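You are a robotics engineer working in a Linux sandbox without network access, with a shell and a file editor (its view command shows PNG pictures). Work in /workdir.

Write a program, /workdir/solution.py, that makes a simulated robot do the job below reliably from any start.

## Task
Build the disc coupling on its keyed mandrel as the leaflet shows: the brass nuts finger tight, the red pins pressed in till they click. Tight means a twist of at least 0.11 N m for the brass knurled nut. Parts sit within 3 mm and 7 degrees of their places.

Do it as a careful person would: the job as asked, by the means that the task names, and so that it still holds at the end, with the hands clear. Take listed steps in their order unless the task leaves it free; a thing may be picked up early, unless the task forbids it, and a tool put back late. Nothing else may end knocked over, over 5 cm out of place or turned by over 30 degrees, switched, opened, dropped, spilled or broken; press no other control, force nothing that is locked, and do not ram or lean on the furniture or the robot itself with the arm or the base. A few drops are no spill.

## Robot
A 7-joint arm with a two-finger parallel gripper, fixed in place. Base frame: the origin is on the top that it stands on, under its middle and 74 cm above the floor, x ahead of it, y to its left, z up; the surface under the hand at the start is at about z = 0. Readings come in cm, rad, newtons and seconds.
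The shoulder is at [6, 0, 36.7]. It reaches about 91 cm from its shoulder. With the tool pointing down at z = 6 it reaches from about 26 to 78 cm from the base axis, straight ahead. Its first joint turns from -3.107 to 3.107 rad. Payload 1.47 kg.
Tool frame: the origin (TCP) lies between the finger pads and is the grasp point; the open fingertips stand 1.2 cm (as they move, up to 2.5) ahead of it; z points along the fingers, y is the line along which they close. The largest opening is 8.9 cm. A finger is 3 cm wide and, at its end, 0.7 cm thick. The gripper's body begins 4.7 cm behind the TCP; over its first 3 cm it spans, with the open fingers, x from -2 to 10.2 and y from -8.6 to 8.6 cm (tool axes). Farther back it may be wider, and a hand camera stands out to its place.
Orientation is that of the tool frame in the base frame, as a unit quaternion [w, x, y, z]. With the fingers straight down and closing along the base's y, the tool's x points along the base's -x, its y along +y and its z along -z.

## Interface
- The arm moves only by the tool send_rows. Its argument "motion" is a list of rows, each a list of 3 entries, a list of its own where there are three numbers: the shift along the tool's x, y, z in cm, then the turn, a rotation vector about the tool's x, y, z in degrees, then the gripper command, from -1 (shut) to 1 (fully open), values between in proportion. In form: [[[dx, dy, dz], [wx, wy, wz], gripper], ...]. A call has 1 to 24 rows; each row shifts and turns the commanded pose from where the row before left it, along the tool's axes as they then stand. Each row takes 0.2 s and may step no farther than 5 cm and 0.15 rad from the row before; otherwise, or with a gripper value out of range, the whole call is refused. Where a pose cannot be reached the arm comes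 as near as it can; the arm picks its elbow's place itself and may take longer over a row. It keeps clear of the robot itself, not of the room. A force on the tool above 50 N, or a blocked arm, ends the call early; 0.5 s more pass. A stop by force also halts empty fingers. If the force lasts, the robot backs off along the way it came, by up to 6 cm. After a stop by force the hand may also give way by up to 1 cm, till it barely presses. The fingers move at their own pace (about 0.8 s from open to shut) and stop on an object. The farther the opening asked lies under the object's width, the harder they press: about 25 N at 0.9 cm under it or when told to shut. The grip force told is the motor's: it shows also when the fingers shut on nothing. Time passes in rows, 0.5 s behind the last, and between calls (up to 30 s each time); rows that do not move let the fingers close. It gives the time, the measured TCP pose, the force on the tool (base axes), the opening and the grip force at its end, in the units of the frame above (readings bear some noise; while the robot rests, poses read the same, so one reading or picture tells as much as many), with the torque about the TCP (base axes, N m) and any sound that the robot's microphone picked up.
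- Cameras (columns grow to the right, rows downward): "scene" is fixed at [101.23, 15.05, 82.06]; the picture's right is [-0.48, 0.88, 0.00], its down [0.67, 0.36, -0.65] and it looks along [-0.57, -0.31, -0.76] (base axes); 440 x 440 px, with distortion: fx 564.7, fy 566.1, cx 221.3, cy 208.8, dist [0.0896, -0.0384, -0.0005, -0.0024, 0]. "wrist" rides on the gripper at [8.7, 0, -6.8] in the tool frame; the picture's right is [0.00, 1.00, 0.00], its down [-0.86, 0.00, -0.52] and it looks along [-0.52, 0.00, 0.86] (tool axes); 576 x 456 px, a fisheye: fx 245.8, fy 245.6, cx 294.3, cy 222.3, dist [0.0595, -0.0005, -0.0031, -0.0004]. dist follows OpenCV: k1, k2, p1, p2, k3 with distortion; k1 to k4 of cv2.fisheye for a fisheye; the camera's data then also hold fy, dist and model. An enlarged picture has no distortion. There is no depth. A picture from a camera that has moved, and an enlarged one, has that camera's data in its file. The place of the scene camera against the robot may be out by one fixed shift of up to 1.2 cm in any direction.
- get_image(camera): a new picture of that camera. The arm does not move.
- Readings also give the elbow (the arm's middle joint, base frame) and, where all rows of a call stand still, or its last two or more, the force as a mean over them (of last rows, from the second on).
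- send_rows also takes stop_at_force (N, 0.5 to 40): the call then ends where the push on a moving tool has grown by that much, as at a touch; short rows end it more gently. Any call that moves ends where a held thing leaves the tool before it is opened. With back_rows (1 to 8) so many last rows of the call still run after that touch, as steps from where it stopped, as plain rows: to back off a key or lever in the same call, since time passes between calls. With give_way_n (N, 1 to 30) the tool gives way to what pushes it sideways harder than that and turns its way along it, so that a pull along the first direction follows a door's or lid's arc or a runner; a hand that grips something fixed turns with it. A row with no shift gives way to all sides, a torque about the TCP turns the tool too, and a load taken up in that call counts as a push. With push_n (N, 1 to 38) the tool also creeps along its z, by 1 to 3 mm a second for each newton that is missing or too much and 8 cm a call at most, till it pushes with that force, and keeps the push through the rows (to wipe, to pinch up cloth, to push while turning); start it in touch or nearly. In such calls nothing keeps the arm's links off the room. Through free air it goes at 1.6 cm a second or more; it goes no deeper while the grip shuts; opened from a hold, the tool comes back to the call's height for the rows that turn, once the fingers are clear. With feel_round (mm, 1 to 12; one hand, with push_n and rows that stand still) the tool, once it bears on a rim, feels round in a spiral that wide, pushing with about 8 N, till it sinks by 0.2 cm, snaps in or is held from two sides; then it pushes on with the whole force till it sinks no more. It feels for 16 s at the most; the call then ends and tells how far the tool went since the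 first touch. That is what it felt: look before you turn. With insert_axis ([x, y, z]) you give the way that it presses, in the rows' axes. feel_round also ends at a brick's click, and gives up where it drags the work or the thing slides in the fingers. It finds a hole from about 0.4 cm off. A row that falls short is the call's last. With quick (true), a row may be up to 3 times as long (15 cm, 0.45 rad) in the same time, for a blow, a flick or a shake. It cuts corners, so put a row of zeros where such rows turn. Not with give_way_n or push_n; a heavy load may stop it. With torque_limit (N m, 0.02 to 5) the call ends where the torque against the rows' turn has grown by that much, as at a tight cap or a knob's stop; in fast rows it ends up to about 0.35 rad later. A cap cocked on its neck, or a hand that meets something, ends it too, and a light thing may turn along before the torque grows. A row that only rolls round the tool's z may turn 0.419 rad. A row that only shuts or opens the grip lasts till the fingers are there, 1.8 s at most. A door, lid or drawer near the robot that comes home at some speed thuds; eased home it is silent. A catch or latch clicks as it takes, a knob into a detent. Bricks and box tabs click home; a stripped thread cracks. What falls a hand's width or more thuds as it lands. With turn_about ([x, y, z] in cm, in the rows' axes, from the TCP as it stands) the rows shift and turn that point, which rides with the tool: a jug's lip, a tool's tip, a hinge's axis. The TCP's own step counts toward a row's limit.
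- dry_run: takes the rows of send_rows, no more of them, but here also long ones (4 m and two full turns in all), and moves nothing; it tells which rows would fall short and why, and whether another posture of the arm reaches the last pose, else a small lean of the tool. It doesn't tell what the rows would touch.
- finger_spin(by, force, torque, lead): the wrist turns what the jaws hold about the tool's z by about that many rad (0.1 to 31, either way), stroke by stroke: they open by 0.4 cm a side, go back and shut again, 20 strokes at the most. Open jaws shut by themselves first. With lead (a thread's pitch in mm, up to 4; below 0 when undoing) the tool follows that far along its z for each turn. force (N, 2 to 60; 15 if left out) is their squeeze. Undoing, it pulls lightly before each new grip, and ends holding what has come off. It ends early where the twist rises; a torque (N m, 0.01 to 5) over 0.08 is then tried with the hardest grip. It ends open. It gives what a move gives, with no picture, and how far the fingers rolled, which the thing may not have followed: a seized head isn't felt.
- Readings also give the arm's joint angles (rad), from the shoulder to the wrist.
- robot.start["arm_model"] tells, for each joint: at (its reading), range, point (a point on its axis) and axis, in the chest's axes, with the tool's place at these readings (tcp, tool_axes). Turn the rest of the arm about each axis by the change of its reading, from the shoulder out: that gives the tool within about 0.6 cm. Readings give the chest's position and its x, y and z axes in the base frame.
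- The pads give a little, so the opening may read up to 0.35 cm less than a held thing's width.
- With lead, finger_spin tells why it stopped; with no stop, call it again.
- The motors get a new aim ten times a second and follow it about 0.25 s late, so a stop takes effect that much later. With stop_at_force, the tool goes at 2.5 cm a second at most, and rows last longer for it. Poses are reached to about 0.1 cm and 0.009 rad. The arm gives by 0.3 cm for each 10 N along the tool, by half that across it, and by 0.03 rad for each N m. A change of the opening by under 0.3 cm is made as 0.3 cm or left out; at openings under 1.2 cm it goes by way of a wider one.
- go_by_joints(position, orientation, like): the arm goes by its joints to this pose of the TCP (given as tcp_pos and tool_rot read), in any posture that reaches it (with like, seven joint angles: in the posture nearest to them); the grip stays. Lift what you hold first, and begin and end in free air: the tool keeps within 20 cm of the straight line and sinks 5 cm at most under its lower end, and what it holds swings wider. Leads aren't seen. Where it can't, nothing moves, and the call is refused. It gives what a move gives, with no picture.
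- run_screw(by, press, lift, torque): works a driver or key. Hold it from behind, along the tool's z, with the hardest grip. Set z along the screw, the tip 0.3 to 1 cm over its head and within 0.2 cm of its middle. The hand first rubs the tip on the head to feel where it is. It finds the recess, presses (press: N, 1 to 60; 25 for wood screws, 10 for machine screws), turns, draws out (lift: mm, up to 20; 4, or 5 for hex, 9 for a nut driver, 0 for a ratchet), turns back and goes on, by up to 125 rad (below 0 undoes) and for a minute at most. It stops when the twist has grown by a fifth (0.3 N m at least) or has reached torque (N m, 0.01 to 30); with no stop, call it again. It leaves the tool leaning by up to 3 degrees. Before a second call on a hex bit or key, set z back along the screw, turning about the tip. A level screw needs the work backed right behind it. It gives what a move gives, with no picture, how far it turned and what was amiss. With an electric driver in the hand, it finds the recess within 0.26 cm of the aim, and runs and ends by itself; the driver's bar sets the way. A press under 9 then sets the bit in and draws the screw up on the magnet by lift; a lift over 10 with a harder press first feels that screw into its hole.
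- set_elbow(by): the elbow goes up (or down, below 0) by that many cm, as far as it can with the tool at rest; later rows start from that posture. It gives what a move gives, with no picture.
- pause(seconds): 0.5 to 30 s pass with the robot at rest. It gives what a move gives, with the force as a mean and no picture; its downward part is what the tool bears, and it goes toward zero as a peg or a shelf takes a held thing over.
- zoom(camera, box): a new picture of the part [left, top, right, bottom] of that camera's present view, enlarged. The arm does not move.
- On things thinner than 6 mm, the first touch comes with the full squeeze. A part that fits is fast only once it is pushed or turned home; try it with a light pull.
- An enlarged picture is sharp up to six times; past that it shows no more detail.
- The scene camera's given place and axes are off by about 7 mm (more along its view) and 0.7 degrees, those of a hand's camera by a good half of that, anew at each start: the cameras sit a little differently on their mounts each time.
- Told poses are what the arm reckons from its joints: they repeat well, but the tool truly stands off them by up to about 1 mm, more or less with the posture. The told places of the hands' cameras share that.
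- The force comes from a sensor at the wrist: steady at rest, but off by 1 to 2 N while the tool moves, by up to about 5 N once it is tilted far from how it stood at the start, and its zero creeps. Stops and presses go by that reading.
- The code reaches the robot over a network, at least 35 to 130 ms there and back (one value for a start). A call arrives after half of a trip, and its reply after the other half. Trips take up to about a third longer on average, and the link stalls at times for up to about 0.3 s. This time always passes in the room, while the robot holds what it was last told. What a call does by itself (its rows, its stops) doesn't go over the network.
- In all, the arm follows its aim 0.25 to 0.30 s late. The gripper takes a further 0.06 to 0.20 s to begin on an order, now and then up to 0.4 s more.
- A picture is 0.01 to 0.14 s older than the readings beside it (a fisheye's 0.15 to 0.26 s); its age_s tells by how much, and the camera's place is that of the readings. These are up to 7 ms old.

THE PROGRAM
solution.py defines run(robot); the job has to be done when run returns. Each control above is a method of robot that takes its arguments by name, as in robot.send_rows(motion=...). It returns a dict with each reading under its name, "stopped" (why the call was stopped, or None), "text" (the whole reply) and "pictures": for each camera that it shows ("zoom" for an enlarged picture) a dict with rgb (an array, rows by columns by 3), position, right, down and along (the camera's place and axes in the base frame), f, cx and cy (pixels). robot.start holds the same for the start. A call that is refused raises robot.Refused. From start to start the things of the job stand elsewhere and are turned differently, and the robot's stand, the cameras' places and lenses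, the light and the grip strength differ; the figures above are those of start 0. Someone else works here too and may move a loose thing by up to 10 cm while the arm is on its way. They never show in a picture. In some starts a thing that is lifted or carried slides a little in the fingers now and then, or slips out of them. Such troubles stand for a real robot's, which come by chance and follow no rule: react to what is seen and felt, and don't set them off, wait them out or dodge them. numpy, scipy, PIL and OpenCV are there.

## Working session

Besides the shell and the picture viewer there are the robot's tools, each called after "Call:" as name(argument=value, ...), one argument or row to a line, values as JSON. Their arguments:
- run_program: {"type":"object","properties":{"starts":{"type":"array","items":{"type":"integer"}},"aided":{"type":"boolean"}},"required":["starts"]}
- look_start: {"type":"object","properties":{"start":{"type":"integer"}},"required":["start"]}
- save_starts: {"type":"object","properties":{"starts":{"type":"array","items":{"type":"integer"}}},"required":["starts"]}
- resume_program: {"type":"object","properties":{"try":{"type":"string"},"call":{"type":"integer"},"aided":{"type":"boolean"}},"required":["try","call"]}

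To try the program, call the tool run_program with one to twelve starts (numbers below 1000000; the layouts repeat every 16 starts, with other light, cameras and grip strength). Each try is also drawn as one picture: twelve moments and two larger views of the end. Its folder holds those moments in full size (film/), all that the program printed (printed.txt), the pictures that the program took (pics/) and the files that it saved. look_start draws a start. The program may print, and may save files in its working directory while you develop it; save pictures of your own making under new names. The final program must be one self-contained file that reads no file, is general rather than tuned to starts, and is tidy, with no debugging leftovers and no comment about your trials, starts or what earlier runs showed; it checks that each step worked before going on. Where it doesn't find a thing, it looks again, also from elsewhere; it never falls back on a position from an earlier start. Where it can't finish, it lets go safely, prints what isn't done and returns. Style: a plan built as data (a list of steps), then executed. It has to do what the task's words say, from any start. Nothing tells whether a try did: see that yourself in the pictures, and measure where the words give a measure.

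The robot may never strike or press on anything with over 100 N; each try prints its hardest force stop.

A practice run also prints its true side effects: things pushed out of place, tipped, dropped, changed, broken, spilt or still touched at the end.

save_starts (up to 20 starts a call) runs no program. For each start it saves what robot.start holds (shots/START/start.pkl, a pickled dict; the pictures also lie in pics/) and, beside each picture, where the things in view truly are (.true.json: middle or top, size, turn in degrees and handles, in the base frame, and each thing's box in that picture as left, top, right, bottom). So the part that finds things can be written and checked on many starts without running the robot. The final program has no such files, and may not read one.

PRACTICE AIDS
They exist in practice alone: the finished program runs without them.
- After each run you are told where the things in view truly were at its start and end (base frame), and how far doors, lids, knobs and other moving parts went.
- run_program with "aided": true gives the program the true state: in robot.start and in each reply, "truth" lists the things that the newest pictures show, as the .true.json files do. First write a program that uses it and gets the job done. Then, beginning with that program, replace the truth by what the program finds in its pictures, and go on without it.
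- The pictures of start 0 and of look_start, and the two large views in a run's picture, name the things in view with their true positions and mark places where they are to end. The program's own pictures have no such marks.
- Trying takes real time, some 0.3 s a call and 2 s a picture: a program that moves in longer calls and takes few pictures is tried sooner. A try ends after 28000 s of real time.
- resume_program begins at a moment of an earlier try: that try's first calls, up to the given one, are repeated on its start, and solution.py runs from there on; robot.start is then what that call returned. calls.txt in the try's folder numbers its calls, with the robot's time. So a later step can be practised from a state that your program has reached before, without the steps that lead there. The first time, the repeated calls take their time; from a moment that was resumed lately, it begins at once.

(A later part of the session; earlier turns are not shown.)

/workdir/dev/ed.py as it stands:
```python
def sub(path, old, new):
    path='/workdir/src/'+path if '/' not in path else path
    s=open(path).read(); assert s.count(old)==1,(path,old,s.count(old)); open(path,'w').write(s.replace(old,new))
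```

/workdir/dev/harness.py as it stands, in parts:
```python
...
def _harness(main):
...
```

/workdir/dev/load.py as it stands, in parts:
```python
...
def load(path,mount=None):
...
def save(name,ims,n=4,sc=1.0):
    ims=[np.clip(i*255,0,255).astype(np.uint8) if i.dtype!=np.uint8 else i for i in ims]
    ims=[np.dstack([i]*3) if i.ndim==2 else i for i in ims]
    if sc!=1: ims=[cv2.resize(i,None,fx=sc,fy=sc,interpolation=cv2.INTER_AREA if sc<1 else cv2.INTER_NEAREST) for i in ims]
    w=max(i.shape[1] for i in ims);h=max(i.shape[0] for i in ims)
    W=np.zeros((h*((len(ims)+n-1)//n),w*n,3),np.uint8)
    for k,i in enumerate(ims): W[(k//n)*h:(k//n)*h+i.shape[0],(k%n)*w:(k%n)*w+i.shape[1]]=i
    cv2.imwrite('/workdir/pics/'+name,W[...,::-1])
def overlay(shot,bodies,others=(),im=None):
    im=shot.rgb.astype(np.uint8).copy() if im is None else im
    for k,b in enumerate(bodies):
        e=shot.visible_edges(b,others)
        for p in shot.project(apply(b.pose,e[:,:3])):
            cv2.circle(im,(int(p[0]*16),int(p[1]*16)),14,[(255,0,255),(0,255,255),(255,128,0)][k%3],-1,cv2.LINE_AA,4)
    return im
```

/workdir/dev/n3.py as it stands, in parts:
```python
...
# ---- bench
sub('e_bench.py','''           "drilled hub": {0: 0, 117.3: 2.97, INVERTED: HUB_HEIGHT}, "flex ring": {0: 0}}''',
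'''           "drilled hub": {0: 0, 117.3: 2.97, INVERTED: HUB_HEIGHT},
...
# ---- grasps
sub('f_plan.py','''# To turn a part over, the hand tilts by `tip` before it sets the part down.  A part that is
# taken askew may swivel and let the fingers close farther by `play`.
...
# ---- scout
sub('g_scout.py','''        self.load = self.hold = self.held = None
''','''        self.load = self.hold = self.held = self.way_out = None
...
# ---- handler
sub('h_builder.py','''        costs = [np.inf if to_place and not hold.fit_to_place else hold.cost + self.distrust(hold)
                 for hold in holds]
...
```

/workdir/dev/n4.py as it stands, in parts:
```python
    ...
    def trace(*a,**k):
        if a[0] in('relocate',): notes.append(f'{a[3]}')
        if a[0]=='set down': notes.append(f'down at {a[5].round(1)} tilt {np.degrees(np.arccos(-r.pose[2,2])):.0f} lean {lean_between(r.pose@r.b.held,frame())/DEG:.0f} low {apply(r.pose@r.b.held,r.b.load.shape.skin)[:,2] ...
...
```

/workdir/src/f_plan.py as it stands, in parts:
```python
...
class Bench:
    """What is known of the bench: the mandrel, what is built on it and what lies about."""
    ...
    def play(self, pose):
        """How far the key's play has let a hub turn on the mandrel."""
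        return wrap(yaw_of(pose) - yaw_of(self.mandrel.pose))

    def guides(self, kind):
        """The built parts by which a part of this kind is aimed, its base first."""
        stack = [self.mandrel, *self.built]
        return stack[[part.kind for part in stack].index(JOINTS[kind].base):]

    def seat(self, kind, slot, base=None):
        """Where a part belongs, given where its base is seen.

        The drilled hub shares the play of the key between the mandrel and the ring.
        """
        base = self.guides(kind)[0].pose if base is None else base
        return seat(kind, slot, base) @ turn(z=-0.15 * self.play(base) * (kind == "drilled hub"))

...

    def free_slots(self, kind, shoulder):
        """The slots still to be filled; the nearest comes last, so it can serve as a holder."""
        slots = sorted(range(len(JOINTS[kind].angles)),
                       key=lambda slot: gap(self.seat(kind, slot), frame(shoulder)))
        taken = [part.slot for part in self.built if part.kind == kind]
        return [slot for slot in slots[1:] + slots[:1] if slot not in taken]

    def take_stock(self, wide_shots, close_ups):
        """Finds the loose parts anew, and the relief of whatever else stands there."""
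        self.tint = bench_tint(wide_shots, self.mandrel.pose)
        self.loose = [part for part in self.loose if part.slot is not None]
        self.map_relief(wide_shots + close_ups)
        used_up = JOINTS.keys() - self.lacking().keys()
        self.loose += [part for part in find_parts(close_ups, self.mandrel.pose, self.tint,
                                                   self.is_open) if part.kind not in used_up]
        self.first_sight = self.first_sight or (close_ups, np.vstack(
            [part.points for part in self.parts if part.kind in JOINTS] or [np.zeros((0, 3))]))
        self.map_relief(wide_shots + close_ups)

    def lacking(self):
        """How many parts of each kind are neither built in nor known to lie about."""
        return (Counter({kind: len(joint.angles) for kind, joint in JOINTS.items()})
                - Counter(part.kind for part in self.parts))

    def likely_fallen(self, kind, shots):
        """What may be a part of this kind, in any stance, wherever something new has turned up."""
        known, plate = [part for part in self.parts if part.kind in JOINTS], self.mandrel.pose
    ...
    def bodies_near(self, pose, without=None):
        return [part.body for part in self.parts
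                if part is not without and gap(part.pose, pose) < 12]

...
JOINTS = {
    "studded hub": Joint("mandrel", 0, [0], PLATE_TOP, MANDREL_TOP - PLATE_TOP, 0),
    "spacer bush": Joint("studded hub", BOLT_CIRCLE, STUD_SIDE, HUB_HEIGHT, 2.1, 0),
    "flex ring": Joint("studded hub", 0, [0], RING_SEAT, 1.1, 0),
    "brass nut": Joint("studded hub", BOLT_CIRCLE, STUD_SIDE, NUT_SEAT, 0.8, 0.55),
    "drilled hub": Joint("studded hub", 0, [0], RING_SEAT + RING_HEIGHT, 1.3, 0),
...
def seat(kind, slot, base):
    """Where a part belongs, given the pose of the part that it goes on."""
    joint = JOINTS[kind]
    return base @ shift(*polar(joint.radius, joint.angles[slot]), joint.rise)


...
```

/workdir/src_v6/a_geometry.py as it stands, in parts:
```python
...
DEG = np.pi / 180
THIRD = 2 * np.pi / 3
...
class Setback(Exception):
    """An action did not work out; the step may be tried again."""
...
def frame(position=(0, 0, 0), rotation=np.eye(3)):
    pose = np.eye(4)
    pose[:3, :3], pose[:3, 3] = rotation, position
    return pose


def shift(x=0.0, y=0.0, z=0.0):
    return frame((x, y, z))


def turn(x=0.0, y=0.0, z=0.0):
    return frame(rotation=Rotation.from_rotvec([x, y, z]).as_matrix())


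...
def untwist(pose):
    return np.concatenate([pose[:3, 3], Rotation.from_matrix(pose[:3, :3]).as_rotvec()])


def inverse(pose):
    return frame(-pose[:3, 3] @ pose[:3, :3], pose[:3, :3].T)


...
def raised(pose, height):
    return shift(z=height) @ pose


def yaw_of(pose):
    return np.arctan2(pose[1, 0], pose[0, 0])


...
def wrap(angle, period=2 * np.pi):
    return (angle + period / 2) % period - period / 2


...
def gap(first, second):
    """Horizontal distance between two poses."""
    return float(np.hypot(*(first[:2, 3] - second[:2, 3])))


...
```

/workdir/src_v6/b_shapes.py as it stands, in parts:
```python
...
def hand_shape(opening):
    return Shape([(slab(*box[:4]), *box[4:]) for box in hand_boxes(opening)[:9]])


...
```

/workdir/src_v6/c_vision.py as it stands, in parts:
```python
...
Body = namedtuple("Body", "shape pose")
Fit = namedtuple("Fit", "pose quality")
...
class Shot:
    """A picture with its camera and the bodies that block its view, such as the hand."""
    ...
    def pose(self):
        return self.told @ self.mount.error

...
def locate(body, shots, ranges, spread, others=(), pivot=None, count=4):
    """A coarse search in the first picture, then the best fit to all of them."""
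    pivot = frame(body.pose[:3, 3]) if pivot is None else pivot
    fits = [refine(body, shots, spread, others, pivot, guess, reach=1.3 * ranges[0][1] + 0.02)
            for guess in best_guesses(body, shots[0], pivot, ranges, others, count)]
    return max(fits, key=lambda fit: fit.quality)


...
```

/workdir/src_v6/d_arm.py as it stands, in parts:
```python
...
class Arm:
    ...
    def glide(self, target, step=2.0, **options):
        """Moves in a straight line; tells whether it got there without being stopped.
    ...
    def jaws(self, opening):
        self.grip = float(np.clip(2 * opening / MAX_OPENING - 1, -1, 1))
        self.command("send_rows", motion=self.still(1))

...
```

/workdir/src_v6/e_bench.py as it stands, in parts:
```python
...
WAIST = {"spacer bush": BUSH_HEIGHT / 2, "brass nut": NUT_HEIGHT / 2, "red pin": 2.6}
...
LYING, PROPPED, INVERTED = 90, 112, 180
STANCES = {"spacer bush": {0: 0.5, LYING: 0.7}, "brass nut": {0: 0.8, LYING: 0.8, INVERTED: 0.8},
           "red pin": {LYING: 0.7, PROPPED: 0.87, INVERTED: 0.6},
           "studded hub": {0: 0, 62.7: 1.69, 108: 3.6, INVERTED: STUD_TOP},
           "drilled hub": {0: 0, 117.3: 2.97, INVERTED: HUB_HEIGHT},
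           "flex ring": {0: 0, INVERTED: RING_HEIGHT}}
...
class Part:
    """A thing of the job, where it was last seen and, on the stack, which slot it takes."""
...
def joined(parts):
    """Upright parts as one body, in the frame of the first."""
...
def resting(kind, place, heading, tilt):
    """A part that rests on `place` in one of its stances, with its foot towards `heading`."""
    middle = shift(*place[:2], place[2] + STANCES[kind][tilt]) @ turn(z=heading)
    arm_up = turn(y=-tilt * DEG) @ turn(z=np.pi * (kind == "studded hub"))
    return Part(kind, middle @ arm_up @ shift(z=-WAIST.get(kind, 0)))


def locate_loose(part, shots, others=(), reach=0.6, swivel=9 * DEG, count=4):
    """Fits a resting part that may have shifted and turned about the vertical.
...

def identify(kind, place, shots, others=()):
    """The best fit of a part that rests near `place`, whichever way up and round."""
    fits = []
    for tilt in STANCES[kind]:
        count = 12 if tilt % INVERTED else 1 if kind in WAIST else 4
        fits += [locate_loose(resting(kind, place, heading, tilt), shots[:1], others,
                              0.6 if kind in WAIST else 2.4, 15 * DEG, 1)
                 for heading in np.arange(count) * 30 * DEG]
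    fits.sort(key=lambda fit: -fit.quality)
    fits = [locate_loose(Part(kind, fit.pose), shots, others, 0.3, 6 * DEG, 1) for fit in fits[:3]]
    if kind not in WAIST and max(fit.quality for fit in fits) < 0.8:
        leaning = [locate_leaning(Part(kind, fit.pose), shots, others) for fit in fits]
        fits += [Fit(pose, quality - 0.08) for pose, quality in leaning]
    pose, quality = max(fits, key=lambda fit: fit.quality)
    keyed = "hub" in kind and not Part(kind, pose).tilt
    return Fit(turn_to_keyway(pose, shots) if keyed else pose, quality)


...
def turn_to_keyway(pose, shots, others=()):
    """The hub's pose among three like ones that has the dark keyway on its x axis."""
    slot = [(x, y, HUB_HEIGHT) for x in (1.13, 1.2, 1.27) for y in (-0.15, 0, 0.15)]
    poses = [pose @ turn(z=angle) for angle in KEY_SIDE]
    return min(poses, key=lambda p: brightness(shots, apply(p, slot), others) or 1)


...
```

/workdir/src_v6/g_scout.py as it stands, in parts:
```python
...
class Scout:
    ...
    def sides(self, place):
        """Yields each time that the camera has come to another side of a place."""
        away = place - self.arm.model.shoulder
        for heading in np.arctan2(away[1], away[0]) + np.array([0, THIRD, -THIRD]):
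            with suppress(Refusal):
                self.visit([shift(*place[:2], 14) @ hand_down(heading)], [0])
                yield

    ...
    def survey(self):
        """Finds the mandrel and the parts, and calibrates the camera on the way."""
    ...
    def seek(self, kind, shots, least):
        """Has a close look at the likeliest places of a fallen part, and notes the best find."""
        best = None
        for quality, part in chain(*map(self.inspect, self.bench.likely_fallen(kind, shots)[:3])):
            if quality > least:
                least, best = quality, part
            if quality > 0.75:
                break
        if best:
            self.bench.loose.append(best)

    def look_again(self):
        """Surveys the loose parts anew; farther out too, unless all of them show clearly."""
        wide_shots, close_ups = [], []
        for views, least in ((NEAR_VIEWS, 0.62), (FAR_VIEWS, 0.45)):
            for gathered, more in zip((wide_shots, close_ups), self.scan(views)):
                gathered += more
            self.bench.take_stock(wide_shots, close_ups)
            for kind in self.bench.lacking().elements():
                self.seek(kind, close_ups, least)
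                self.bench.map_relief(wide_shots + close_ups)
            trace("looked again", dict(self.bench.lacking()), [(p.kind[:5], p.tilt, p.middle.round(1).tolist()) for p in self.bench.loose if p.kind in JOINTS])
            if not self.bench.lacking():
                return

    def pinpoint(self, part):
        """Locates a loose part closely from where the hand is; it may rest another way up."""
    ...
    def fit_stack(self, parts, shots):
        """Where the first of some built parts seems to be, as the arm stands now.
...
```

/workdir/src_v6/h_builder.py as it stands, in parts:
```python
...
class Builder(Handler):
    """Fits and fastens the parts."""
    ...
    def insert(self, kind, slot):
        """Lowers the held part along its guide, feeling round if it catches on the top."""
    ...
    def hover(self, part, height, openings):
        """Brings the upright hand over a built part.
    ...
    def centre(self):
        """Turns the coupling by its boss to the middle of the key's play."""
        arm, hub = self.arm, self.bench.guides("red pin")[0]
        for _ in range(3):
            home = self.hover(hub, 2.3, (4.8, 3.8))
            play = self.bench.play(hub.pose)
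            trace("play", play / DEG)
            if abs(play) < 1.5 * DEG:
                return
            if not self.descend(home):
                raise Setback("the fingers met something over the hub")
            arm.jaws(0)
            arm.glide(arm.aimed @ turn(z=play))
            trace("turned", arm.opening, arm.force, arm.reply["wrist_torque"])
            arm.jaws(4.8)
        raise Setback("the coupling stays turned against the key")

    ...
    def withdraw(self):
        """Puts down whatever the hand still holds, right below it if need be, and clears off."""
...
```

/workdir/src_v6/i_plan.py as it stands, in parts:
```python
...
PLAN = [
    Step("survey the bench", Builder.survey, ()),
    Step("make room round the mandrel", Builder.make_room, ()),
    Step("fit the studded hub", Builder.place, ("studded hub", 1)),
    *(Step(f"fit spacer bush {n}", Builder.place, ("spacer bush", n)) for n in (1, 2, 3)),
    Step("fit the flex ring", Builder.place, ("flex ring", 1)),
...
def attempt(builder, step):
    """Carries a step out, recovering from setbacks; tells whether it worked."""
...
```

```bash
cd /workdir; cat dev/harness.py; cat dev/fm.py; cat dev/load.py; ls runs | tail -60 | tr '\n' ' '; ls runs/030*/ runs/029*/ | head -40
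```

```text
# ---- development harness (not part of the final program)
import pickle as _pickle, time as _time, traceback as _traceback, os as _os
_STATE = {"robot": None, "n": 0}


def trace(*items, shot=None, body=None, builder=None):
    calls = len(_STATE["robot"].log) - 1
    def show(v):
        if isinstance(v, np.ndarray):
            return "[" + " ".join(f"{x:.3f}" if len(v) == 6 and k > 2 else f"{x:.2f}" for k, x in enumerate(v)) + "]"
        return f"{v:.2f}" if isinstance(v, float) else str(v).replace("\n", " | ")
    _STATE["lines"].append(f"{calls} " + " ".join(map(show, items)))
    open("trace.txt", "a").write(_STATE["lines"][-1] + "\n")
    if shot is not None:
        im = shot.rgb.astype(np.uint8).copy()
        for p in shot.project(apply(body.pose, shot.visible_edges(body)[:, :3])):
            cv2.circle(im, (int(p[0] * 16), int(p[1] * 16)), 16, (255, 0, 255), -1, cv2.LINE_AA, 4)
        cv2.imwrite(f"fit_{calls:04d}_{items[0]}.jpg", im[..., ::-1])
    if builder is not None:
        b = builder.bench
        _pickle.dump(dict(mount=builder.arm.mount.error, plate=b.mandrel.pose, corner=b.grid.corner, tint=b.tint, relief=b.relief.astype(np.float16), open=b.open,
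                          built=[(p.kind, p.pose, p.slot) for p in b.built], loose=[(p.kind, p.pose, p.slot) for p in b.loose], grip=builder.arm.grip, step=items[1]),
                     open(f"state_{calls:04d}.pkl", "wb"))


class _Logged:
    def __init__(self, robot):
        self._robot, self.start, self.Refused, self.log = robot, robot.start, robot.Refused, []
        self.log.append(("start", {}, robot.start))

    def __getattr__(self, name):
        def call(**arguments):
            try:
                reply = getattr(self._robot, name)(**arguments)
            except self._robot.Refused as refusal:
                self.log.append((name, arguments, {"refused": str(refusal)}))
                trace("REFUSED", name, refusal)
                raise
            self.log.append((name, arguments, reply))
            if reply.get("heard"):
                trace("HEARD", reply["heard"])
            if reply.get("stopped") and "as much as was asked" not in reply["stopped"]:
                trace("STOPPED", name, reply["stopped"], reply["tcp_pos"], reply["opening"])
            return reply
        return call


def _harness(main):
    def run(robot):
        logged = _Logged(robot)
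        _STATE.update(robot=logged, lines=[])
        began = _time.process_time()
        try:
            main(logged)
        except Exception:
            print(_traceback.format_exc()[-1500:])
        print("cpu", round(_time.process_time() - began, 1), "calls", len(logged.log), "MB", __import__("resource").getrusage(0).ru_maxrss // 1000)
        _pickle.dump(logged.log, open("log.pkl", "wb"))
    return run


def _resumed(robot, folder, call):
    """A builder in the state saved at `call` of an earlier try, with the arm where it is now."""
    now = robot.start
    robot.start = _pickle.load(open(f"/workdir/runs/{folder}/log.pkl", "rb"))[0][2]
    state = _pickle.load(open(f"/workdir/runs/{folder}/state_{call:04d}.pkl", "rb"))
    builder = Builder(robot)
    builder.arm.note(robot.pause(seconds=0.5))
    builder.arm.aimed, builder.arm.grip, builder.arm.mount.error = builder.arm.pose, state["grip"], state["mount"]
    b = builder.bench = Bench(state["plate"])
    b.grid.corner, b.tint, b.relief, b.open = state["corner"], state["tint"], state["relief"].astype(np.float32), state["open"]
    b.built, b.loose = [Part(*p) for p in state["built"]], [Part(*p) for p in state["loose"]]
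    return builder, [s.name for s in PLAN].index(state["step"])


_run, run = run, _harness(run)
import sys,glob,cv2,numpy as np
ims=[]
for a in sys.argv[2:]:
    if a[0]=='r': d=glob.glob(f'/workdir/runs/{a[1:]}')[0]; continue
    for f in sorted(glob.glob(f'{d}/fit_{int(a.split(":")[0]):04d}_{(a.split(":")+[""])[1]}*.jpg')):
        im=cv2.resize(cv2.imread(f),(400,400),interpolation=cv2.INTER_AREA); cv2.putText(im,f.split('/')[-1][4:-4],(4,16),0,.55,(0,255,255),1); ims.append(im)
n=4
while len(ims)%n: ims.append(np.zeros_like(ims[0]))
cv2.imwrite('/workdir/pics/'+sys.argv[1],np.vstack([np.hstack(ims[k:k+n]) for k in range(0,len(ims),n)]))
import glob, pickle, subprocess, os
import numpy as np
src=''.join(open(f).read() for f in sorted(glob.glob('/workdir/src/[a-z]_*.py')))
open('/workdir/dev/core.py','w').write(src)
from core import *
import core
def pose_of(r):
    w,x,y,z=r['tool_rot']; return frame(r['tcp_pos'],Rotation.from_quat([x,y,z,w]).as_matrix())
def load(path,mount=None):
    log=pickle.load(open(path+'/log.pkl','rb'))
    mount=mount or Mount(); shots=[]; truth={}
    for i,(name,args,r) in enumerate(log):
        if 'tcp_pos' in r: pose,op=pose_of(r),r['opening']
        if name in('get_image','zoom'):
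            pic=list(r['pictures'].values())[0]
            s=Shot(pic,mount,Body(hand_shape(op),pose)); s.kind=name; s.index=i; s.truth=r.get('truth'); shots.append(s)
        t=r.get('truth') or []
        if isinstance(t,dict): t=t.get('things',[])
        for th in t: truth[(th['name'],tuple(np.round(th['centre'],0)))]=th
    return log,shots,list(truth.values()),mount
def survey_dir(s): return glob.glob(f'/workdir/runs/00[789]_start{s}')[0]
def save(name,ims,n=4,sc=1.0):
    ims=[np.clip(i*255,0,255).astype(np.uint8) if i.dtype!=np.uint8 else i for i in ims]
    ims=[np.dstack([i]*3) if i.ndim==2 else i for i in ims]
    if sc!=1: ims=[cv2.resize(i,None,fx=sc,fy=sc,interpolation=cv2.INTER_AREA if sc<1 else cv2.INTER_NEAREST) for i in ims]
    w=max(i.shape[1] for i in ims);h=max(i.shape[0] for i in ims)
    W=np.zeros((h*((len(ims)+n-1)//n),w*n,3),np.uint8)
    for k,i in enumerate(ims): W[(k//n)*h:(k//n)*h+i.shape[0],(k%n)*w:(k%n)*w+i.shape[1]]=i
    cv2.imwrite('/workdir/pics/'+name,W[...,::-1])
def overlay(shot,bodies,others=(),im=None):
    im=shot.rgb.astype(np.uint8).copy() if im is None else im
    for k,b in enumerate(bodies):
        e=shot.visible_edges(b,others)
        for p in shot.project(apply(b.pose,e[:,:3])):
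            cv2.circle(im,(int(p[0]*16),int(p[1]*16)),14,[(255,0,255),(0,255,255),(255,128,0)][k%3],-1,cv2.LINE_AA,4)
    return im
021_start8 022_start10 022_start13 022_start8 022_start9 023_start12 023_start8 024_start100 024_start102 024_start104 024_start107 024_start110 024_start111 024_start96 024_start98 025_start101 025_start103 025_start105 025_start106 025_start108 025_start109 025_start110 025_start111 025_start97 025_start99 027_start103 028_start103 029_start103 030_start101 030_start103 030_start106 030_start109 030_start111 031_start2000 031_start2001 031_start2002 031_start2003 031_start2004 031_start2005 031_start2006 031_start2007 032_start2008 032_start2009 032_start2010 032_start2011 032_start2012 032_start2013 032_start2014 032_start2015 034_start2013 035_start2013 036_start2008 037_start3000 037_start3001 037_start3002 037_start3003 037_start3004 037_start3005 037_start3006 037_start3007 runs/029_start103/:
calls.txt
film
film.png
log.pkl
pics
printed.txt
solution.py
trace.txt

runs/030_start101/:
calls.txt
film
film.png
fit_0048_pinpoint.jpg
fit_0086_pinpoint.jpg
fit_0124_pinpoint.jpg
fit_0165_pinpoint.jpg
fit_0177_held.jpg
fit_0178_stack.jpg
fit_0181_held.jpg
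fit_0182_stack.jpg
fit_0188_held.jpg
fit_0192_sighting.jpg
fit_0192_stack.jpg
fit_0198_pinpoint.jpg
fit_0209_held.jpg
fit_0210_stack.jpg
fit_0213_held.jpg
fit_0214_stack.jpg
fit_0222_sighting.jpg
fit_0222_stack.jpg
fit_0227_pinpoint.jpg
fit_0238_held.jpg
fit_0239_stack.jpg
fit_0242_held.jpg
fit_0243_stack.jpg
fit_0249_held.jpg
fit_0257_sighting.jpg
fit_0257_stack.jpg
```

```bash
cd /workdir; python - <<'E'
from PIL import Image
ims=[Image.open(f'runs/037_start3005/pics/{n}_zoom.png').convert('RGB').resize((560,560)) for n in (644,648)]
o=Image.new('RGB',(1120,560)); [o.paste(im,(560*k,0)) for k,im in enumerate(ims)]; o.save('pics/z3005.png')
E
grep -l "STEP centre" runs/*/trace.txt | wc -l; grep -h -A4 "STEP centre" runs/0[23]*/trace.txt | grep -E "play|turned" | cut -c1-100 | tr '\n' ';'
```

```text
5
667 play -3.56;671 turned 3.81 [-1.20 0.20 0.50] [-0.09, -0.11, -0.06];649 play -3.33;653 turned 3.80 [0.40 -0.70 -0.40] [0.04, 0.07, -0.03];769 play -4.11;773 turned 3.80 [-0.90 1.60 2.30] [-0.08, 0.02, -0.04];621 play -3.50;625 turned 3.79 [0.40 -0.50 0.20] [0.02, 0.07, 0.01];753 play -1.85;757 turned 3.76 [3.70 0.50 -0.50] [-0.01, 0.03, -0.13];
```

View /workdir/pics/z3005.png

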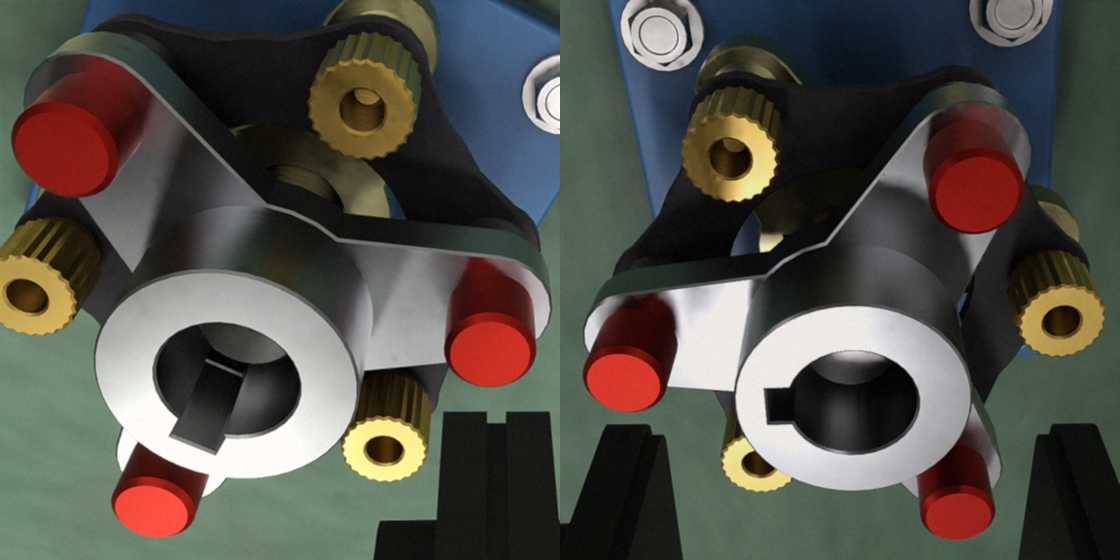

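Call:
save_starts(
  starts=[3005,3007],
)

```text
shots/3005: start.pkl, pics/000_scene.true.json, pics/000_wrist.true.json
shots/3007: start.pkl, pics/000_scene.true.json, pics/000_wrist.true.json
```

```bash
cd /workdir; cat dev/replay.py | head -60; cat runs/037_start3005/pics/648_zoom.json
```

```text
"""Replays a logged try offline (replies are streamed from disk) and reports memory."""
import pickle,sys,os,resource,time,subprocess
folder=f'/workdir/runs/{sys.argv[1]}'
tmp=f'/tmp/replay_{sys.argv[1]}.pkl'
if not os.path.exists(tmp):
    subprocess.run([sys.executable,'-c',f"import pickle\nf=open('{tmp}','wb')\nfor x in pickle.load(open('{folder}/log.pkl','rb')): pickle.dump(x,f)"])
from load import *
f=open(tmp,'rb')
class Refused(Exception): pass
class R:
    Refused=Refused
    start=pickle.load(f)[2]; n=0; peak=0
    def __getattr__(s,name):
        def call(**a):
            nm,args,r=pickle.load(f); R.n+=1
            if nm!=name: print('diverged',R.n,nm,name); sys.exit()
            p=resource.getrusage(0).ru_maxrss//1000
            if p>R.peak+8: print(R.n,name,'now',rss(),'peak',p,flush=True); R.peak=p
            if 'refused' in r: raise Refused(r['refused'])
            return r
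        return call
core.trace=lambda *a,**k:None
print('base',rss())
core.run(R())
{"position": [42.76, -29.69, 20.14], "right": [-0.7531, -0.6579, -0.0012], "down": [-0.5632, 0.6437, 0.5181], "along": [-0.3401, 0.3908, -0.8553], "f": 888.5, "cx": 294.9, "cy": 292.9, "age_s": 0.22}
```

```bash
cd /workdir/dev; cat > p1.py <<'E'
from load import *
import json,sys,types
from PIL import Image
core.trace=lambda *a,**k: print('  ',*[np.round(x,3) if isinstance(x,(np.ndarray,float)) else x for x in a])
def shot_of(f,mount,camera,opening=8.87):
    d=json.load(open(f+'.json')); d['rgb']=np.array(Image.open(f+'.png').convert('RGB'))
    s=Shot(d,mount)
    return Shot(d,mount,Body(hand_shape(opening),s.told@inverse(camera)))
def surveyed(folder,start):
    robot=types.SimpleNamespace(start=pickle.load(open(f'/workdir/shots/{start}/start.pkl','rb')))
    b=Builder(robot)
    files=sorted(f[:-5] for f in glob.glob(f'/workdir/runs/{folder}/pics/0*.json') if '/000_' not in f)
    b.arm.picture=b.arm.close_up=lambda *a,**k: shot_of(files.pop(0),b.arm.mount,b.arm.camera)
    b.visit=lambda *a: None
    b.survey()
    return b
if __name__=='__main__':
    b=surveyed('037_start3005',3005); B=b.bench
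    print('plate yaw',yaw_of(B.mandrel.pose)/DEG,B.mandrel.pose[:3,3],untwist(b.arm.mount.error))
    for kind,j in JOINTS.items():
        for k in range(len(j.angles)): B.built.append(Part(kind,B.seat(kind,k),k))
    for n,op in((644,0),(648,4.8)):
        s=shot_of(f'/workdir/runs/037_start3005/pics/{n}_zoom',b.arm.mount,b.arm.camera,op)
        g=B.guides('red pin'); b.fit_stack(g,[s]); print(n,B.play(g[0].pose)/DEG)
        save(f'c{n}.png',[overlay(s,[joined(g)])],1)
E
python p1.py; python - <<'E'
import json
for f in ('wrist','scene'):
    for t in json.load(open(f'/workdir/shots/3005/pics/000_{f}.true.json')): 
        print(str(t)[:200])
E
```

```text
plate yaw 45.18211474698699 [ 37.03596431 -23.12725179   0.        ] [-0.10414932 -0.09658643  0.33285774  0.00629928  0.00295753  0.00152308]
   stack drilled hub 0.783 [ 0.031 -0.002  0.049  0.    -0.001 -0.044]
644 -2.5473886018941183
   stack drilled hub 0.767 [-0.01   0.079  0.019 -0.001 -0.    -0.003]
648 -2.7152642634651754
time_s
things
time_s
things
```

```bash
cd /workdir; python - <<'E'
import sys; sys.path.insert(0,'dev')
from ed import sub
sub('e_bench.py','''def identify(kind, place, shots, others=()):
    """The best fit of a part that rests near `place`, whichever way up and round."""
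    fits = []
    for tilt in STANCES[kind]:
        count = 12 if tilt % INVERTED else 1 if kind in WAIST else 4
        fits += [locate_loose(resting(kind, place, heading, tilt), shots[:1], others,
                              0.6 if kind in WAIST else 2.4, 15 * DEG, 1)
                 for heading in np.arange(count) * 30 * DEG]
    fits.sort(key=lambda fit: -fit.quality)
''','''def identify(kind, place, shots, others=()):
    """The best fit of a part that rests near `place`, whichever way up and round."""
    return best_fit([resting(kind, place, heading, tilt) for tilt in STANCES[kind]
                     for heading in headings_to_try(kind, tilt)], shots, others)


def headings_to_try(kind, tilt):
    return np.arange(12 if tilt % INVERTED else 1 if kind in WAIST else 4) * 30 * DEG


def best_fit(guesses, shots, others):
    """Fits a part that rests roughly as one of the guesses has it."""
    kind = guesses[0].kind
    fits = [locate_loose(guess, shots[:1], others, 0.6 if kind in WAIST else 2.4, 15 * DEG, 1)
            for guess in guesses]
    fits.sort(key=lambda fit: -fit.quality)
''')
sub('f_plan.py','''    def free_slots(self, kind, shoulder):
        """The slots still to be filled; the nearest comes last, so it can serve as a holder."""
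        slots = sorted(range(len(JOINTS[kind].angles)),
                       key=lambda slot: gap(self.seat(kind, slot), frame(shoulder)))
        taken = [part.slot for part in self.built if part.kind == kind]
        return [slot for slot in slots[1:] + slots[:1] if slot not in taken]
''','''    def free_slots(self, kind, shoulder):
        """The slots still to be filled; the nearest comes last, so it can serve as a holder."""
        slots = sorted(range(len(JOINTS[kind].angles)),
                       key=lambda slot: gap(self.seat(kind, slot), frame(shoulder)))
        taken = [part.slot for part in self.built if part.kind == kind]
        return [slot for slot in slots[1:] + slots[:1] if slot not in taken]

    def is_next(self, kind):
        """Whether a part of this kind is the next to go on the stack."""
        order = [kind for kind, joint in JOINTS.items() for _ in joint.angles]
        return [kind] == order[len(self.built):][:1]

    def dropped_on(self, kind, slot, shot):
        """How well a part that has dropped onto its guide fits the picture, and that part."""
        place, joint = self.seat(kind, slot), JOINTS[kind]
        guesses = [Part(kind, raised(place, rise) @ turn(z=heading)) for rise, heading
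                   in product((joint.release, joint.entry), headings_to_try(kind, 0))]
        pose, quality = best_fit(guesses, [shot], self.bodies_near(place))
        return quality * (gap(pose, place) < 1.5 - (kind in WAIST)), Part(kind, pose, slot)

    def is_home(self, part):
        """Whether a large part has gone all the way on, the right way round."""
        off = inverse(self.seat(part.kind, part.slot)) @ part.pose
        return (part.kind not in WAIST and off[2, 3] < 0.3
                and abs(wrap(yaw_of(off), THIRD)) < 10 * DEG)
''')
sub('g_scout.py','''        if best:
            self.bench.loose.append(best)
''','''        if best:
            self.bench.loose.append(best)
        elif self.bench.is_next(kind):
            self.seek_on_stack(kind)

    def seek_on_stack(self, kind):
        """Looks whether a part has dropped onto its guide; unless it is home, it is taken anew."""
        bench = self.bench
        for _ in self.sides(bench.mandrel.middle):
            shot = self.sight(bench.guides(kind))
            for slot in bench.free_slots(kind, self.arm.model.shoulder):
                quality, part = bench.dropped_on(kind, slot, shot)
                trace("on stack", kind, slot, quality, untwist(inverse(bench.seat(kind, slot)) @ part.pose), shot=shot, body=part.body)
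                if quality > 0.65 and bench.is_home(part):
                    return bench.built.append(Part(kind, bench.seat(kind, slot), slot))
                if quality > 0.65:
                    return bench.loose.append(part)
''')
sub('h_builder.py','''        arm, hub = self.arm, self.bench.guides("red pin")[0]
        for _ in range(3):
            home = self.hover(hub, 2.3, (4.8, 3.8))
            play = self.bench.play(hub.pose)
''','''        arm, top = self.arm, self.bench.guides("red pin")
        for _ in range(3):
            home = self.hover(top[0], 2.3, (4.8, 3.8))
            play = self.bench.play(self.fit_stack(top, [self.sight(top)]))
''')
E
cd dev; cat > p2.py <<'E'
from load import *
import sys,time,re
core.trace=lambda *a,**k:None
def one(folder):
    path='/workdir/runs/'+folder
    log,shots,_,mount=load(path); del log
    by={s.index:s for s in shots}
    sight=[int(l.split()[0]) for l in open(path+'/trace.txt') if l.split()[1]=='sighting']
    states=sorted(glob.glob(path+'/state_*.pkl')); calls=[int(f[-8:-4]) for f in states]; out=[]
    for f,c,c2 in zip(states,calls,calls[1:]):
        st=pickle.load(open(f,'rb'))
        kind=next((k for k in JOINTS if k in st['step'] and st['step'].split()[0] in('fit','start','insert')),None)
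        if not kind: continue
        mount.error=st['mount']; B=Bench(st['plate']); B.built=[Part(*p) for p in st['built']]; B.loose=[Part(*p) for p in st['loose']]
        assert B.is_next(kind)
        pos=[k for k in sight if c<k<=c2][-1:]; neg=[k for k in sight if k<=c][-1:] or [max(k for k in by if k<=calls[1])]
        line=f'{folder} {st["step"]:22s}'
        for name,ks in(('POS',pos),('neg',neg)):
            for k in ks:
                t=time.time(); r=[B.dropped_on(kind,s,by[k]) for s in B.free_slots(kind,np.array([6,0,36.7]))]
                q,p=max(r,key=lambda x:x[0]); off=untwist(inverse(B.seat(kind,p.slot))@p.pose)
                line+=f' {name} {[round(x[0],2) for x in r]} dz {off[2]:.2f} yaw {off[5]/DEG:.0f} home {B.is_home(p)} {time.time()-t:.0f}s |'
        out.append(line)
    return '\n'.join(out)
if __name__=='__main__':
    from multiprocessing import Pool
    cv2.setNumThreads(1)
    for l in Pool(2,maxtasksperchild=1).imap(one,sys.argv[1:]): print(l,flush=True)
E
time timeout 550 python p2.py 030_start101 030_start106 030_start109 030_start111
```

```text
030_start101 fit the studded hub    POS [0.87] dz 0.01 yaw 0 home True 1s | neg [0.0] dz 6.96 yaw -150 home False 3s |
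030_start101 fit spacer bush 1      POS [0.91, 0.0, 0.0] dz -0.00 yaw 0 home False 1s | neg [0.0, 0.28, 0.32] dz -0.00 yaw -0 home False 1s |
030_start101 fit spacer bush 2      POS [0.92, 0.06] dz -0.00 yaw 0 home False 1s | neg [0.0, 0.0] dz 2.10 yaw -0 home False 1s |
030_start101 fit spacer bush 3      POS [0.91] dz -0.00 yaw 0 home False 0s | neg [0.08] dz -0.00 yaw 0 home False 0s |
030_start101 fit the flex ring      POS [0.82] dz 0.02 yaw -0 home True 2s | neg [0.0] dz 1.10 yaw 78 home False 2s |
030_start101 start brass nut 1      POS [0.76, 0.0, 0.13] dz 0.80 yaw 0 home False 1s | neg [0.05, 0.28, 0.0] dz 0.80 yaw -5 home False 1s |
030_start101 start brass nut 2      POS [0.91, 0.0] dz 0.55 yaw -0 home False 0s | neg [0.2, 0.04] dz 0.80 yaw -0 home False 0s |
030_start101 start brass nut 3      POS [0.81] dz 0.55 yaw -0 home False 0s | neg [0.0] dz 0.55 yaw 0 home False 0s |
030_start101 fit the drilled hub    POS [0.8] dz 0.01 yaw -0 home True 2s | neg [0.3] dz -1.09 yaw -110 home True 2s |
030_start101 insert red pin 1       POS [0.89, 0.0, 0.01] dz 0.89 yaw 0 home False 1s | neg [0.0, 0.24, 0.0] dz 0.90 yaw -0 home False 1s |
030_start101 insert red pin 2       POS [0.85, 0.11] dz 0.90 yaw -0 home False 1s | neg [0.0, 0.08] dz 0.90 yaw -0 home False 0s |
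030_start101 insert red pin 3       POS [0.84] dz 0.89 yaw 0 home False 0s | neg [0.1] dz 0.90 yaw -0 home False 0s |
030_start106 fit the studded hub    POS [0.76] dz 0.01 yaw 120 home True 2s | neg [0.0] dz 0.00 yaw -60 home False 2s |
030_start106 fit spacer bush 1      POS [0.89, 0.0, 0.0] dz -0.00 yaw 0 home False 1s | neg [0.0, 0.0, 0.46] dz 2.10 yaw -0 home False 1s |
030_start106 fit spacer bush 2      POS [0.86, 0.0] dz -0.00 yaw 0 home False 0s | neg [0.0, 0.0] dz 2.10 yaw -0 home False 0s |
030_start106 fit spacer bush 3      POS [0.92] dz -0.00 yaw 0 home False 0s | neg [0.0] dz 0.00 yaw 0 home False 0s |
030_start106 fit the flex ring      POS [0.81] dz 0.03 yaw -0 home True 2s | neg [0.0] dz -0.38 yaw 95 home False 3s |
030_start106 start brass nut 1      POS [0.95, 0.0, 0.09] dz 0.55 yaw -0 home False 1s | neg [0.0, 0.45, 0.05] dz 0.80 yaw -0 home False 1s |
030_start106 start brass nut 2      POS [0.84, 0.0] dz 0.55 yaw -0 home False 1s | neg [0.04, 0.0] dz 0.55 yaw -0 home False 1s |
030_start106 start brass nut 3      POS [0.81] dz 0.80 yaw -0 home False 0s | neg [0.0] dz 0.55 yaw -0 home False 0s |
030_start106 fit the drilled hub    POS [0.88] dz 0.00 yaw 0 home True 2s | neg [0.0] dz -0.80 yaw -167 home False 3s |
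030_start106 insert red pin 1       POS [0.82, 0.01, 0.13] dz 0.89 yaw -0 home False 1s | neg [0.0, 0.0, 0.21] dz 0.90 yaw -0 home False 1s |
030_start106 insert red pin 2       POS [0.82, 0.07] dz 0.89 yaw 0 home False 1s | neg [0.0, 0.07] dz 0.90 yaw -0 home False 1s |
030_start106 insert red pin 3       POS [0.86] dz 0.90 yaw 0 home False 0s | neg [0.06] dz 0.90 yaw 0 home False 0s |
030_start109 fit the studded hub    POS [0.8] dz 0.01 yaw 120 home True 2s | neg [0.0] dz 6.75 yaw 176 home False 2s |
030_start109 fit spacer bush 1      POS [0.87, 0.0, 0.38] dz 0.00 yaw -0 home False 1s | neg [0.0, 0.28, 0.0] dz -0.00 yaw -0 home False 1s |
030_start109 fit spacer bush 2      POS [0.94, 0.31] dz -0.00 yaw 0 home False 0s | neg [0.0, 0.0] dz 2.10 yaw -0 home False 0s |
030_start109 fit spacer bush 3      POS [0.94] dz -0.00 yaw 0 home False 0s | neg [0.08] dz 0.00 yaw -0 home False 0s |
030_start109 fit the flex ring      POS [0.79] dz 0.11 yaw 0 home True 2s | neg [0.0] dz 1.10 yaw 19 home False 3s |
030_start109 start brass nut 1      POS [0.74, 0.04, 0.1] dz 0.80 yaw -0 home False 1s | neg [0.06, 0.3, 0.09] dz 0.80 yaw -0 home False 1s |
030_start109 start brass nut 2      POS [0.79, 0.32] dz 0.55 yaw -0 home False 1s | neg [0.07, 0.04] dz 0.55 yaw 0 home False 1s |
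030_start109 start brass nut 3      POS [0.94] dz 0.55 yaw -0 home False 0s | neg [0.04] dz 0.55 yaw -0 home False 0s |
030_start109 fit the drilled hub    POS [0.88] dz 0.01 yaw -1 home True 1s | neg [0.0] dz 1.25 yaw -113 home False 2s |
030_start109 insert red pin 1       POS [0.76, 0.26, 0.33] dz 0.89 yaw 0 home False 1s | neg [0.0, 0.0, 0.22] dz 0.90 yaw -0 home False 1s |
030_start109 insert red pin 2       POS [0.68, 0.1] dz 0.90 yaw -0 home False 1s | neg [0.0, 0.09] dz 0.90 yaw -0 home False 1s |
030_start109 insert red pin 3       POS [0.92] dz 0.89 yaw 0 home False 0s | neg [0.09] dz 0.90 yaw 0 home False 0s |
030_start111 fit the studded hub    POS [0.73] dz 0.09 yaw -120 home True 2s | neg [0.33] dz 6.25 yaw 38 home False 2s |
030_start111 fit spacer bush 1      POS [0.76, 0.1, 0.03] dz 0.00 yaw -0 home False 1s | neg [0.25, 0.0, 0.0] dz -0.00 yaw 0 home False 1s |
030_start111 fit spacer bush 2      POS [0.85, 0.12] dz 0.00 yaw 0 home False 0s | neg [0.06, 0.04] dz 0.00 yaw 0 home False 0s |
030_start111 fit spacer bush 3      POS [0.68] dz 0.00 yaw -0 home False 0s | neg [0.04] dz 2.10 yaw 0 home False 0s |
030_start111 fit the flex ring      POS [0.8] dz 0.02 yaw 0 home True 2s | neg [0.0] dz 1.10 yaw -16 home False 3s |
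030_start111 start brass nut 1      POS [0.62, 0.23, 0.34] dz 0.55 yaw -0 home False 1s | neg [0.0, 0.31, 0.05] dz 0.55 yaw -0 home False 1s |
030_start111 start brass nut 2      POS [0.98, 0.0] dz 0.55 yaw -0 home False 0s | neg [0.0, 0.0] dz 0.55 yaw -0 home False 0s |
030_start111 start brass nut 3      POS [0.96] dz 0.55 yaw -0 home False 0s | neg [0.02] dz 0.80 yaw 0 home False 0s |
030_start111 fit the drilled hub    POS [0.84] dz 0.00 yaw 120 home True 1s | neg [0.0] dz 0.03 yaw 93 home False 3s |
030_start111 insert red pin 1       POS [0.71, 0.0, 0.42] dz 0.90 yaw 0 home False 1s | neg [0.29, 0.12, 0.19] dz 0.90 yaw -0 home False 1s |
030_start111 insert red pin 2       POS [0.7, 0.16] dz 0.89 yaw 0 home False 1s | neg [0.0, 0.14] dz 2.00 yaw -0 home False 1s |
030_start111 insert red pin 3       POS [0.64] dz 0.89 yaw 0 home False 0s | neg [0.0] dz 0.90 yaw -0 home False 0s |
real	0m46.264s
user	1m22.840s
sys	0m4.546s
```

```bash
cd /workdir; python - <<'E'
import sys; sys.path.insert(0,'dev')
from ed import sub
sub('e_bench.py','''    return best_fit([resting(kind, place, heading, tilt) for tilt in STANCES[kind]
                     for heading in headings_to_try(kind, tilt)], shots, others)


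def headings_to_try(kind, tilt):
    return np.arange(12 if tilt % INVERTED else 1 if kind in WAIST else 4) * 30 * DEG


''','''    pose, quality = best_fit([resting(kind, place, heading, tilt) for tilt in STANCES[kind]
                              for heading in headings_to_try(kind, tilt)], shots, others)
    keyed = "hub" in kind and not Part(kind, pose).tilt
    return Fit(turn_to_keyway(pose, shots) if keyed else pose, quality)


def headings_to_try(kind, tilt):
    count = 12 if tilt % INVERTED else 1 if kind in WAIST else 4
    return (np.arange(count) - count // 2) * 30 * DEG


''')
sub('e_bench.py','''    pose, quality = max(fits, key=lambda fit: fit.quality)
    keyed = "hub" in kind and not Part(kind, pose).tilt
    return Fit(turn_to_keyway(pose, shots) if keyed else pose, quality)
''','''    return max(fits, key=lambda fit: fit.quality)
''')
sub('f_plan.py','''        return quality * (gap(pose, place) < 1.5 - (kind in WAIST)), Part(kind, pose, slot)
''','''        threaded = gap(pose, place) < (0.5 if kind in WAIST else 1.5)
        return quality * threaded, Part(kind, pose, slot)
''')
sub('g_scout.py','''                if quality > 0.65 and bench.is_home(part):
                    return bench.built.append(Part(kind, bench.seat(kind, slot), slot))
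                if quality > 0.65:
                    return bench.loose.append(part)
''','''                if quality > 0.6:
                    home = bench.is_home(part)
                    part.pose = bench.seat(kind, slot) if home else part.pose
                    (bench.built if home else bench.loose).append(part)
                    return
''')
E
cat > dev/t16.py <<'E'


def _main(robot):
    even = robot.start["time_s"] == 0 and _os.getcwd().rstrip("/")[-1] in "02468"
    import hashlib
    variant = robot.start["tcp_pos"][0] == 45.61 or abs(robot.start["tcp_pos"][1] + 8.13) < 0.5
    drops = ({"studded hub": (25, 0), "spacer bush": (0, 0), "flex ring": (0, 0), "brass nut": (0, 0)} if variant
             else {"studded hub": (0, 0), "flex ring": (22, 0.5)})
    trace("drops", drops)
    plain = Builder.aim

    def aim(self, kind, slot):
        goal = plain(self, kind, slot)
        if kind not in drops:
            return goal
        yaw, dx = drops.pop(kind)
        self.arm.glide(shift(dx) @ raised(goal, JOINTS[kind].entry + 0.5) @ turn(z=yaw * DEG) @ inverse(self.held), 0.5)
        self.arm.jaws(self.hold.width + 1.5)
        self.arm.glide(raised(self.arm.pose, 4))
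        self.arm.jaws(0)
        raise Setback("test drop")

    Builder.aim = aim
    builder = Builder(robot)
    for step in PLAN[:9 if variant else 7]:
        trace("STEP", step.name, builder=builder)
        if not attempt(builder, step):
            print("failed", step.name)
            break
    builder.withdraw()


TRIES = 4
run = _harness(_main)
E
sh dev/mk.sh dev/t16.py; python - <<'E'
import pickle
for s in (0,2,4,9,12): print(s,pickle.load(open(f'/workdir/shots/{s}/start.pkl','rb'))['tcp_pos'])
E
cd dev; timeout 200 python p2.py 030_start109 030_start111 | grep -E "hub|ring"
```

```text
0 [45.61, -8.13, 32.7]
2 [45.04, -10.8, 32.27]
4 [45.07, -10.55, 28.43]
9 [35.97, -32.01, 30.57]
12 [33.87, 14.69, 30.92]
030_start109 fit the studded hub    POS [0.8] dz 0.01 yaw -0 home True 2s | neg [0.0] dz 6.40 yaw -65 home False 2s |
030_start109 fit the flex ring      POS [0.79] dz 0.11 yaw 0 home True 3s | neg [0.0] dz 1.10 yaw 19 home False 4s |
030_start109 fit the drilled hub    POS [0.88] dz 0.01 yaw -1 home True 1s | neg [0.0] dz 1.25 yaw 6 home False 2s |
030_start111 fit the studded hub    POS [0.73] dz 0.09 yaw 0 home True 2s | neg [0.0] dz 6.40 yaw -44 home False 2s |
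030_start111 fit the flex ring      POS [0.8] dz 0.02 yaw 0 home True 2s | neg [0.0] dz 1.10 yaw -16 home False 3s |
030_start111 fit the drilled hub    POS [0.84] dz 0.00 yaw 0 home True 1s | neg [0.0] dz 0.00 yaw -16 home False 2s |
```

Call:
run_program(
  starts=[0,12],
  aided=true,
)

```text
start 0: the program ran to its end; ended at 854 s after 466 calls; force stops 0; side effects: none; picture: runs/039_start0/film.png
truly, at the start (base frame, cm): studded hub middle [63.6, -8.5, 2.5], turned 88.0 degrees; bushed flex ring middle [57.0, -25.6, 0.7], turned -80.0 degrees; drilled hub middle [47.5, -6.1, 1.4], turned 27.0 degrees; spacer bush middle [42.7, -32.2, 0.5], turned 118.0 degrees; spacer bush middle [44.6, 3.2, 0.5], turned -95.0 degrees; spacer bush middle [42.3, -21.0, 0.5], turned 80.0 degrees; brass knurled nut middle [76.4, -12.6, 0.8], turned -104.0 degrees; red drive pin middle [32.2, -26.3, 0.7], turned 155.0 degrees; brass knurled nut middle [70.0, -35.3, 0.8], turned 101.0 degrees; red drive pin middle [25.3, -21.2, 0.7], turned 12.0 degrees; brass knurled nut middle [56.0, -3.0, 0.8], turned -37.0 degrees; red drive pin middle [37.1, -23.4, 0.7], turned 121.0 degrees; nut block middle [71.5, -17.8, 0.5], turned -180.0 degrees; pin block middle [23.2, -28.3, 1.2], turned -170.0 degrees
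truly, at the end (base frame, cm): studded hub middle [47.4, -16.2, 3.5], turned 175.0 degrees; bushed flex ring middle [47.5, -15.3, 5.5], turned -65.0 degrees; drilled hub middle [47.5, -6.1, 1.4], turned 27.0 degrees; spacer bush middle [47.2, -19.0, 4.3], turned -164.0 degrees; spacer bush middle [44.4, -13.1, 4.3], turned 0.0 degrees; brass knurled nut middle [76.4, -12.6, 0.8], turned -104.0 degrees; red drive pin middle [32.2, -26.3, 0.7], turned 155.0 degrees; brass knurled nut middle [70.0, -35.3, 0.8], turned 101.0 degrees; red drive pin middle [25.3, -21.2, 0.7], turned 12.0 degrees; brass knurled nut middle [47.1, -19.1, 5.9], turned -152.0 degrees; red drive pin middle [39.6, -29.0, 0.7], turned 15.0 degrees; nut block middle [71.5, -17.8, 0.5], turned -180.0 degrees; pin block middle [23.2, -28.3, 1.2], turned -170.0 degrees; leaflet middle [38.2, -49.0, 13.3], turned -174.0 degrees; cylinder barrel middle [82.0, -17.8, 3.2], turned -180.0 degrees
fit the studded hub: test drop
fit spacer bush 1: test drop
fit spacer bush 2: the fingers did not close on the spacer bush
fit the flex ring: test drop
start brass nut 1: test drop
cpu 241.5 calls 467 MB 373

start 12: the program ran to its end; ended at 658 s after 525 calls; force stops 0; side effects: none; picture: runs/039_start12/film.png
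truly, at the start (base frame, cm): studded hub middle [54.3, 13.6, 2.5], turned -115.0 degrees; bushed flex ring middle [57.4, -1.7, 0.7], turned -43.0 degrees; drilled hub middle [30.1, 17.5, 1.4], turned 172.0 degrees; spacer bush middle [24.8, -1.0, 0.5], turned -110.0 degrees; spacer bush middle [31.2, -1.1, 0.5], turned 50.0 degrees; spacer bush middle [26.1, 8.8, 0.5], turned -42.0 degrees; brass knurled nut middle [46.1, 5.6, 0.8], turned 77.0 degrees; red drive pin middle [18.4, 23.2, 0.7], turned -148.0 degrees; brass knurled nut middle [56.6, 30.2, 0.8], turned -104.0 degrees; red drive pin middle [27.2, -6.6, 0.7], turned -159.0 degrees; brass knurled nut middle [36.4, 4.9, 0.8], turned -160.0 degrees; red drive pin middle [39.8, 24.8, 0.7], turned 58.0 degrees; pin block middle [18.5, 12.2, 1.2], turned 180.0 degrees; nut block middle [66.5, 12.2, 0.5], turned -180.0 degrees
truly, at the end (base frame, cm): studded hub middle [58.0, 21.5, 2.5], turned -91.0 degrees; bushed flex ring middle [57.4, -1.7, 0.7], turned -43.0 degrees; drilled hub middle [30.1, 17.5, 1.4], turned 172.0 degrees; spacer bush middle [24.8, -1.0, 0.5], turned -110.0 degrees; spacer bush middle [31.2, -1.1, 0.5], turned 50.0 degrees; spacer bush middle [26.1, 8.8, 0.5], turned -42.0 degrees; brass knurled nut middle [46.1, 5.6, 0.8], turned 77.0 degrees; red drive pin middle [18.4, 23.2, 0.7], turned -148.0 degrees; brass knurled nut middle [56.6, 30.2, 0.8], turned -104.0 degrees; red drive pin middle [27.2, -6.6, 0.7], turned -159.0 degrees; brass knurled nut middle [36.4, 4.9, 0.8], turned -160.0 degrees; red drive pin middle [39.8, 24.8, 0.7], turned 58.0 degrees; nut block middle [66.5, 12.2, 0.5], turned -180.0 degrees; cylinder barrel middle [77.0, 12.2, 3.2], turned -180.0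 degrees; front cap middle [85.5, 15.8, 1.6], turned 168.0 degrees; blue wiper ring middle [86.0, 6.2, 0.5], turned 0.0 degrees
fit the studded hub: test drop
fit the studded hub: the studded hub does not go on
fit the studded hub: the studded hub does not go on
fit the studded hub: the studded hub does not go on
failed fit the studded hub
cpu 142.9 calls 526 MB 367
```

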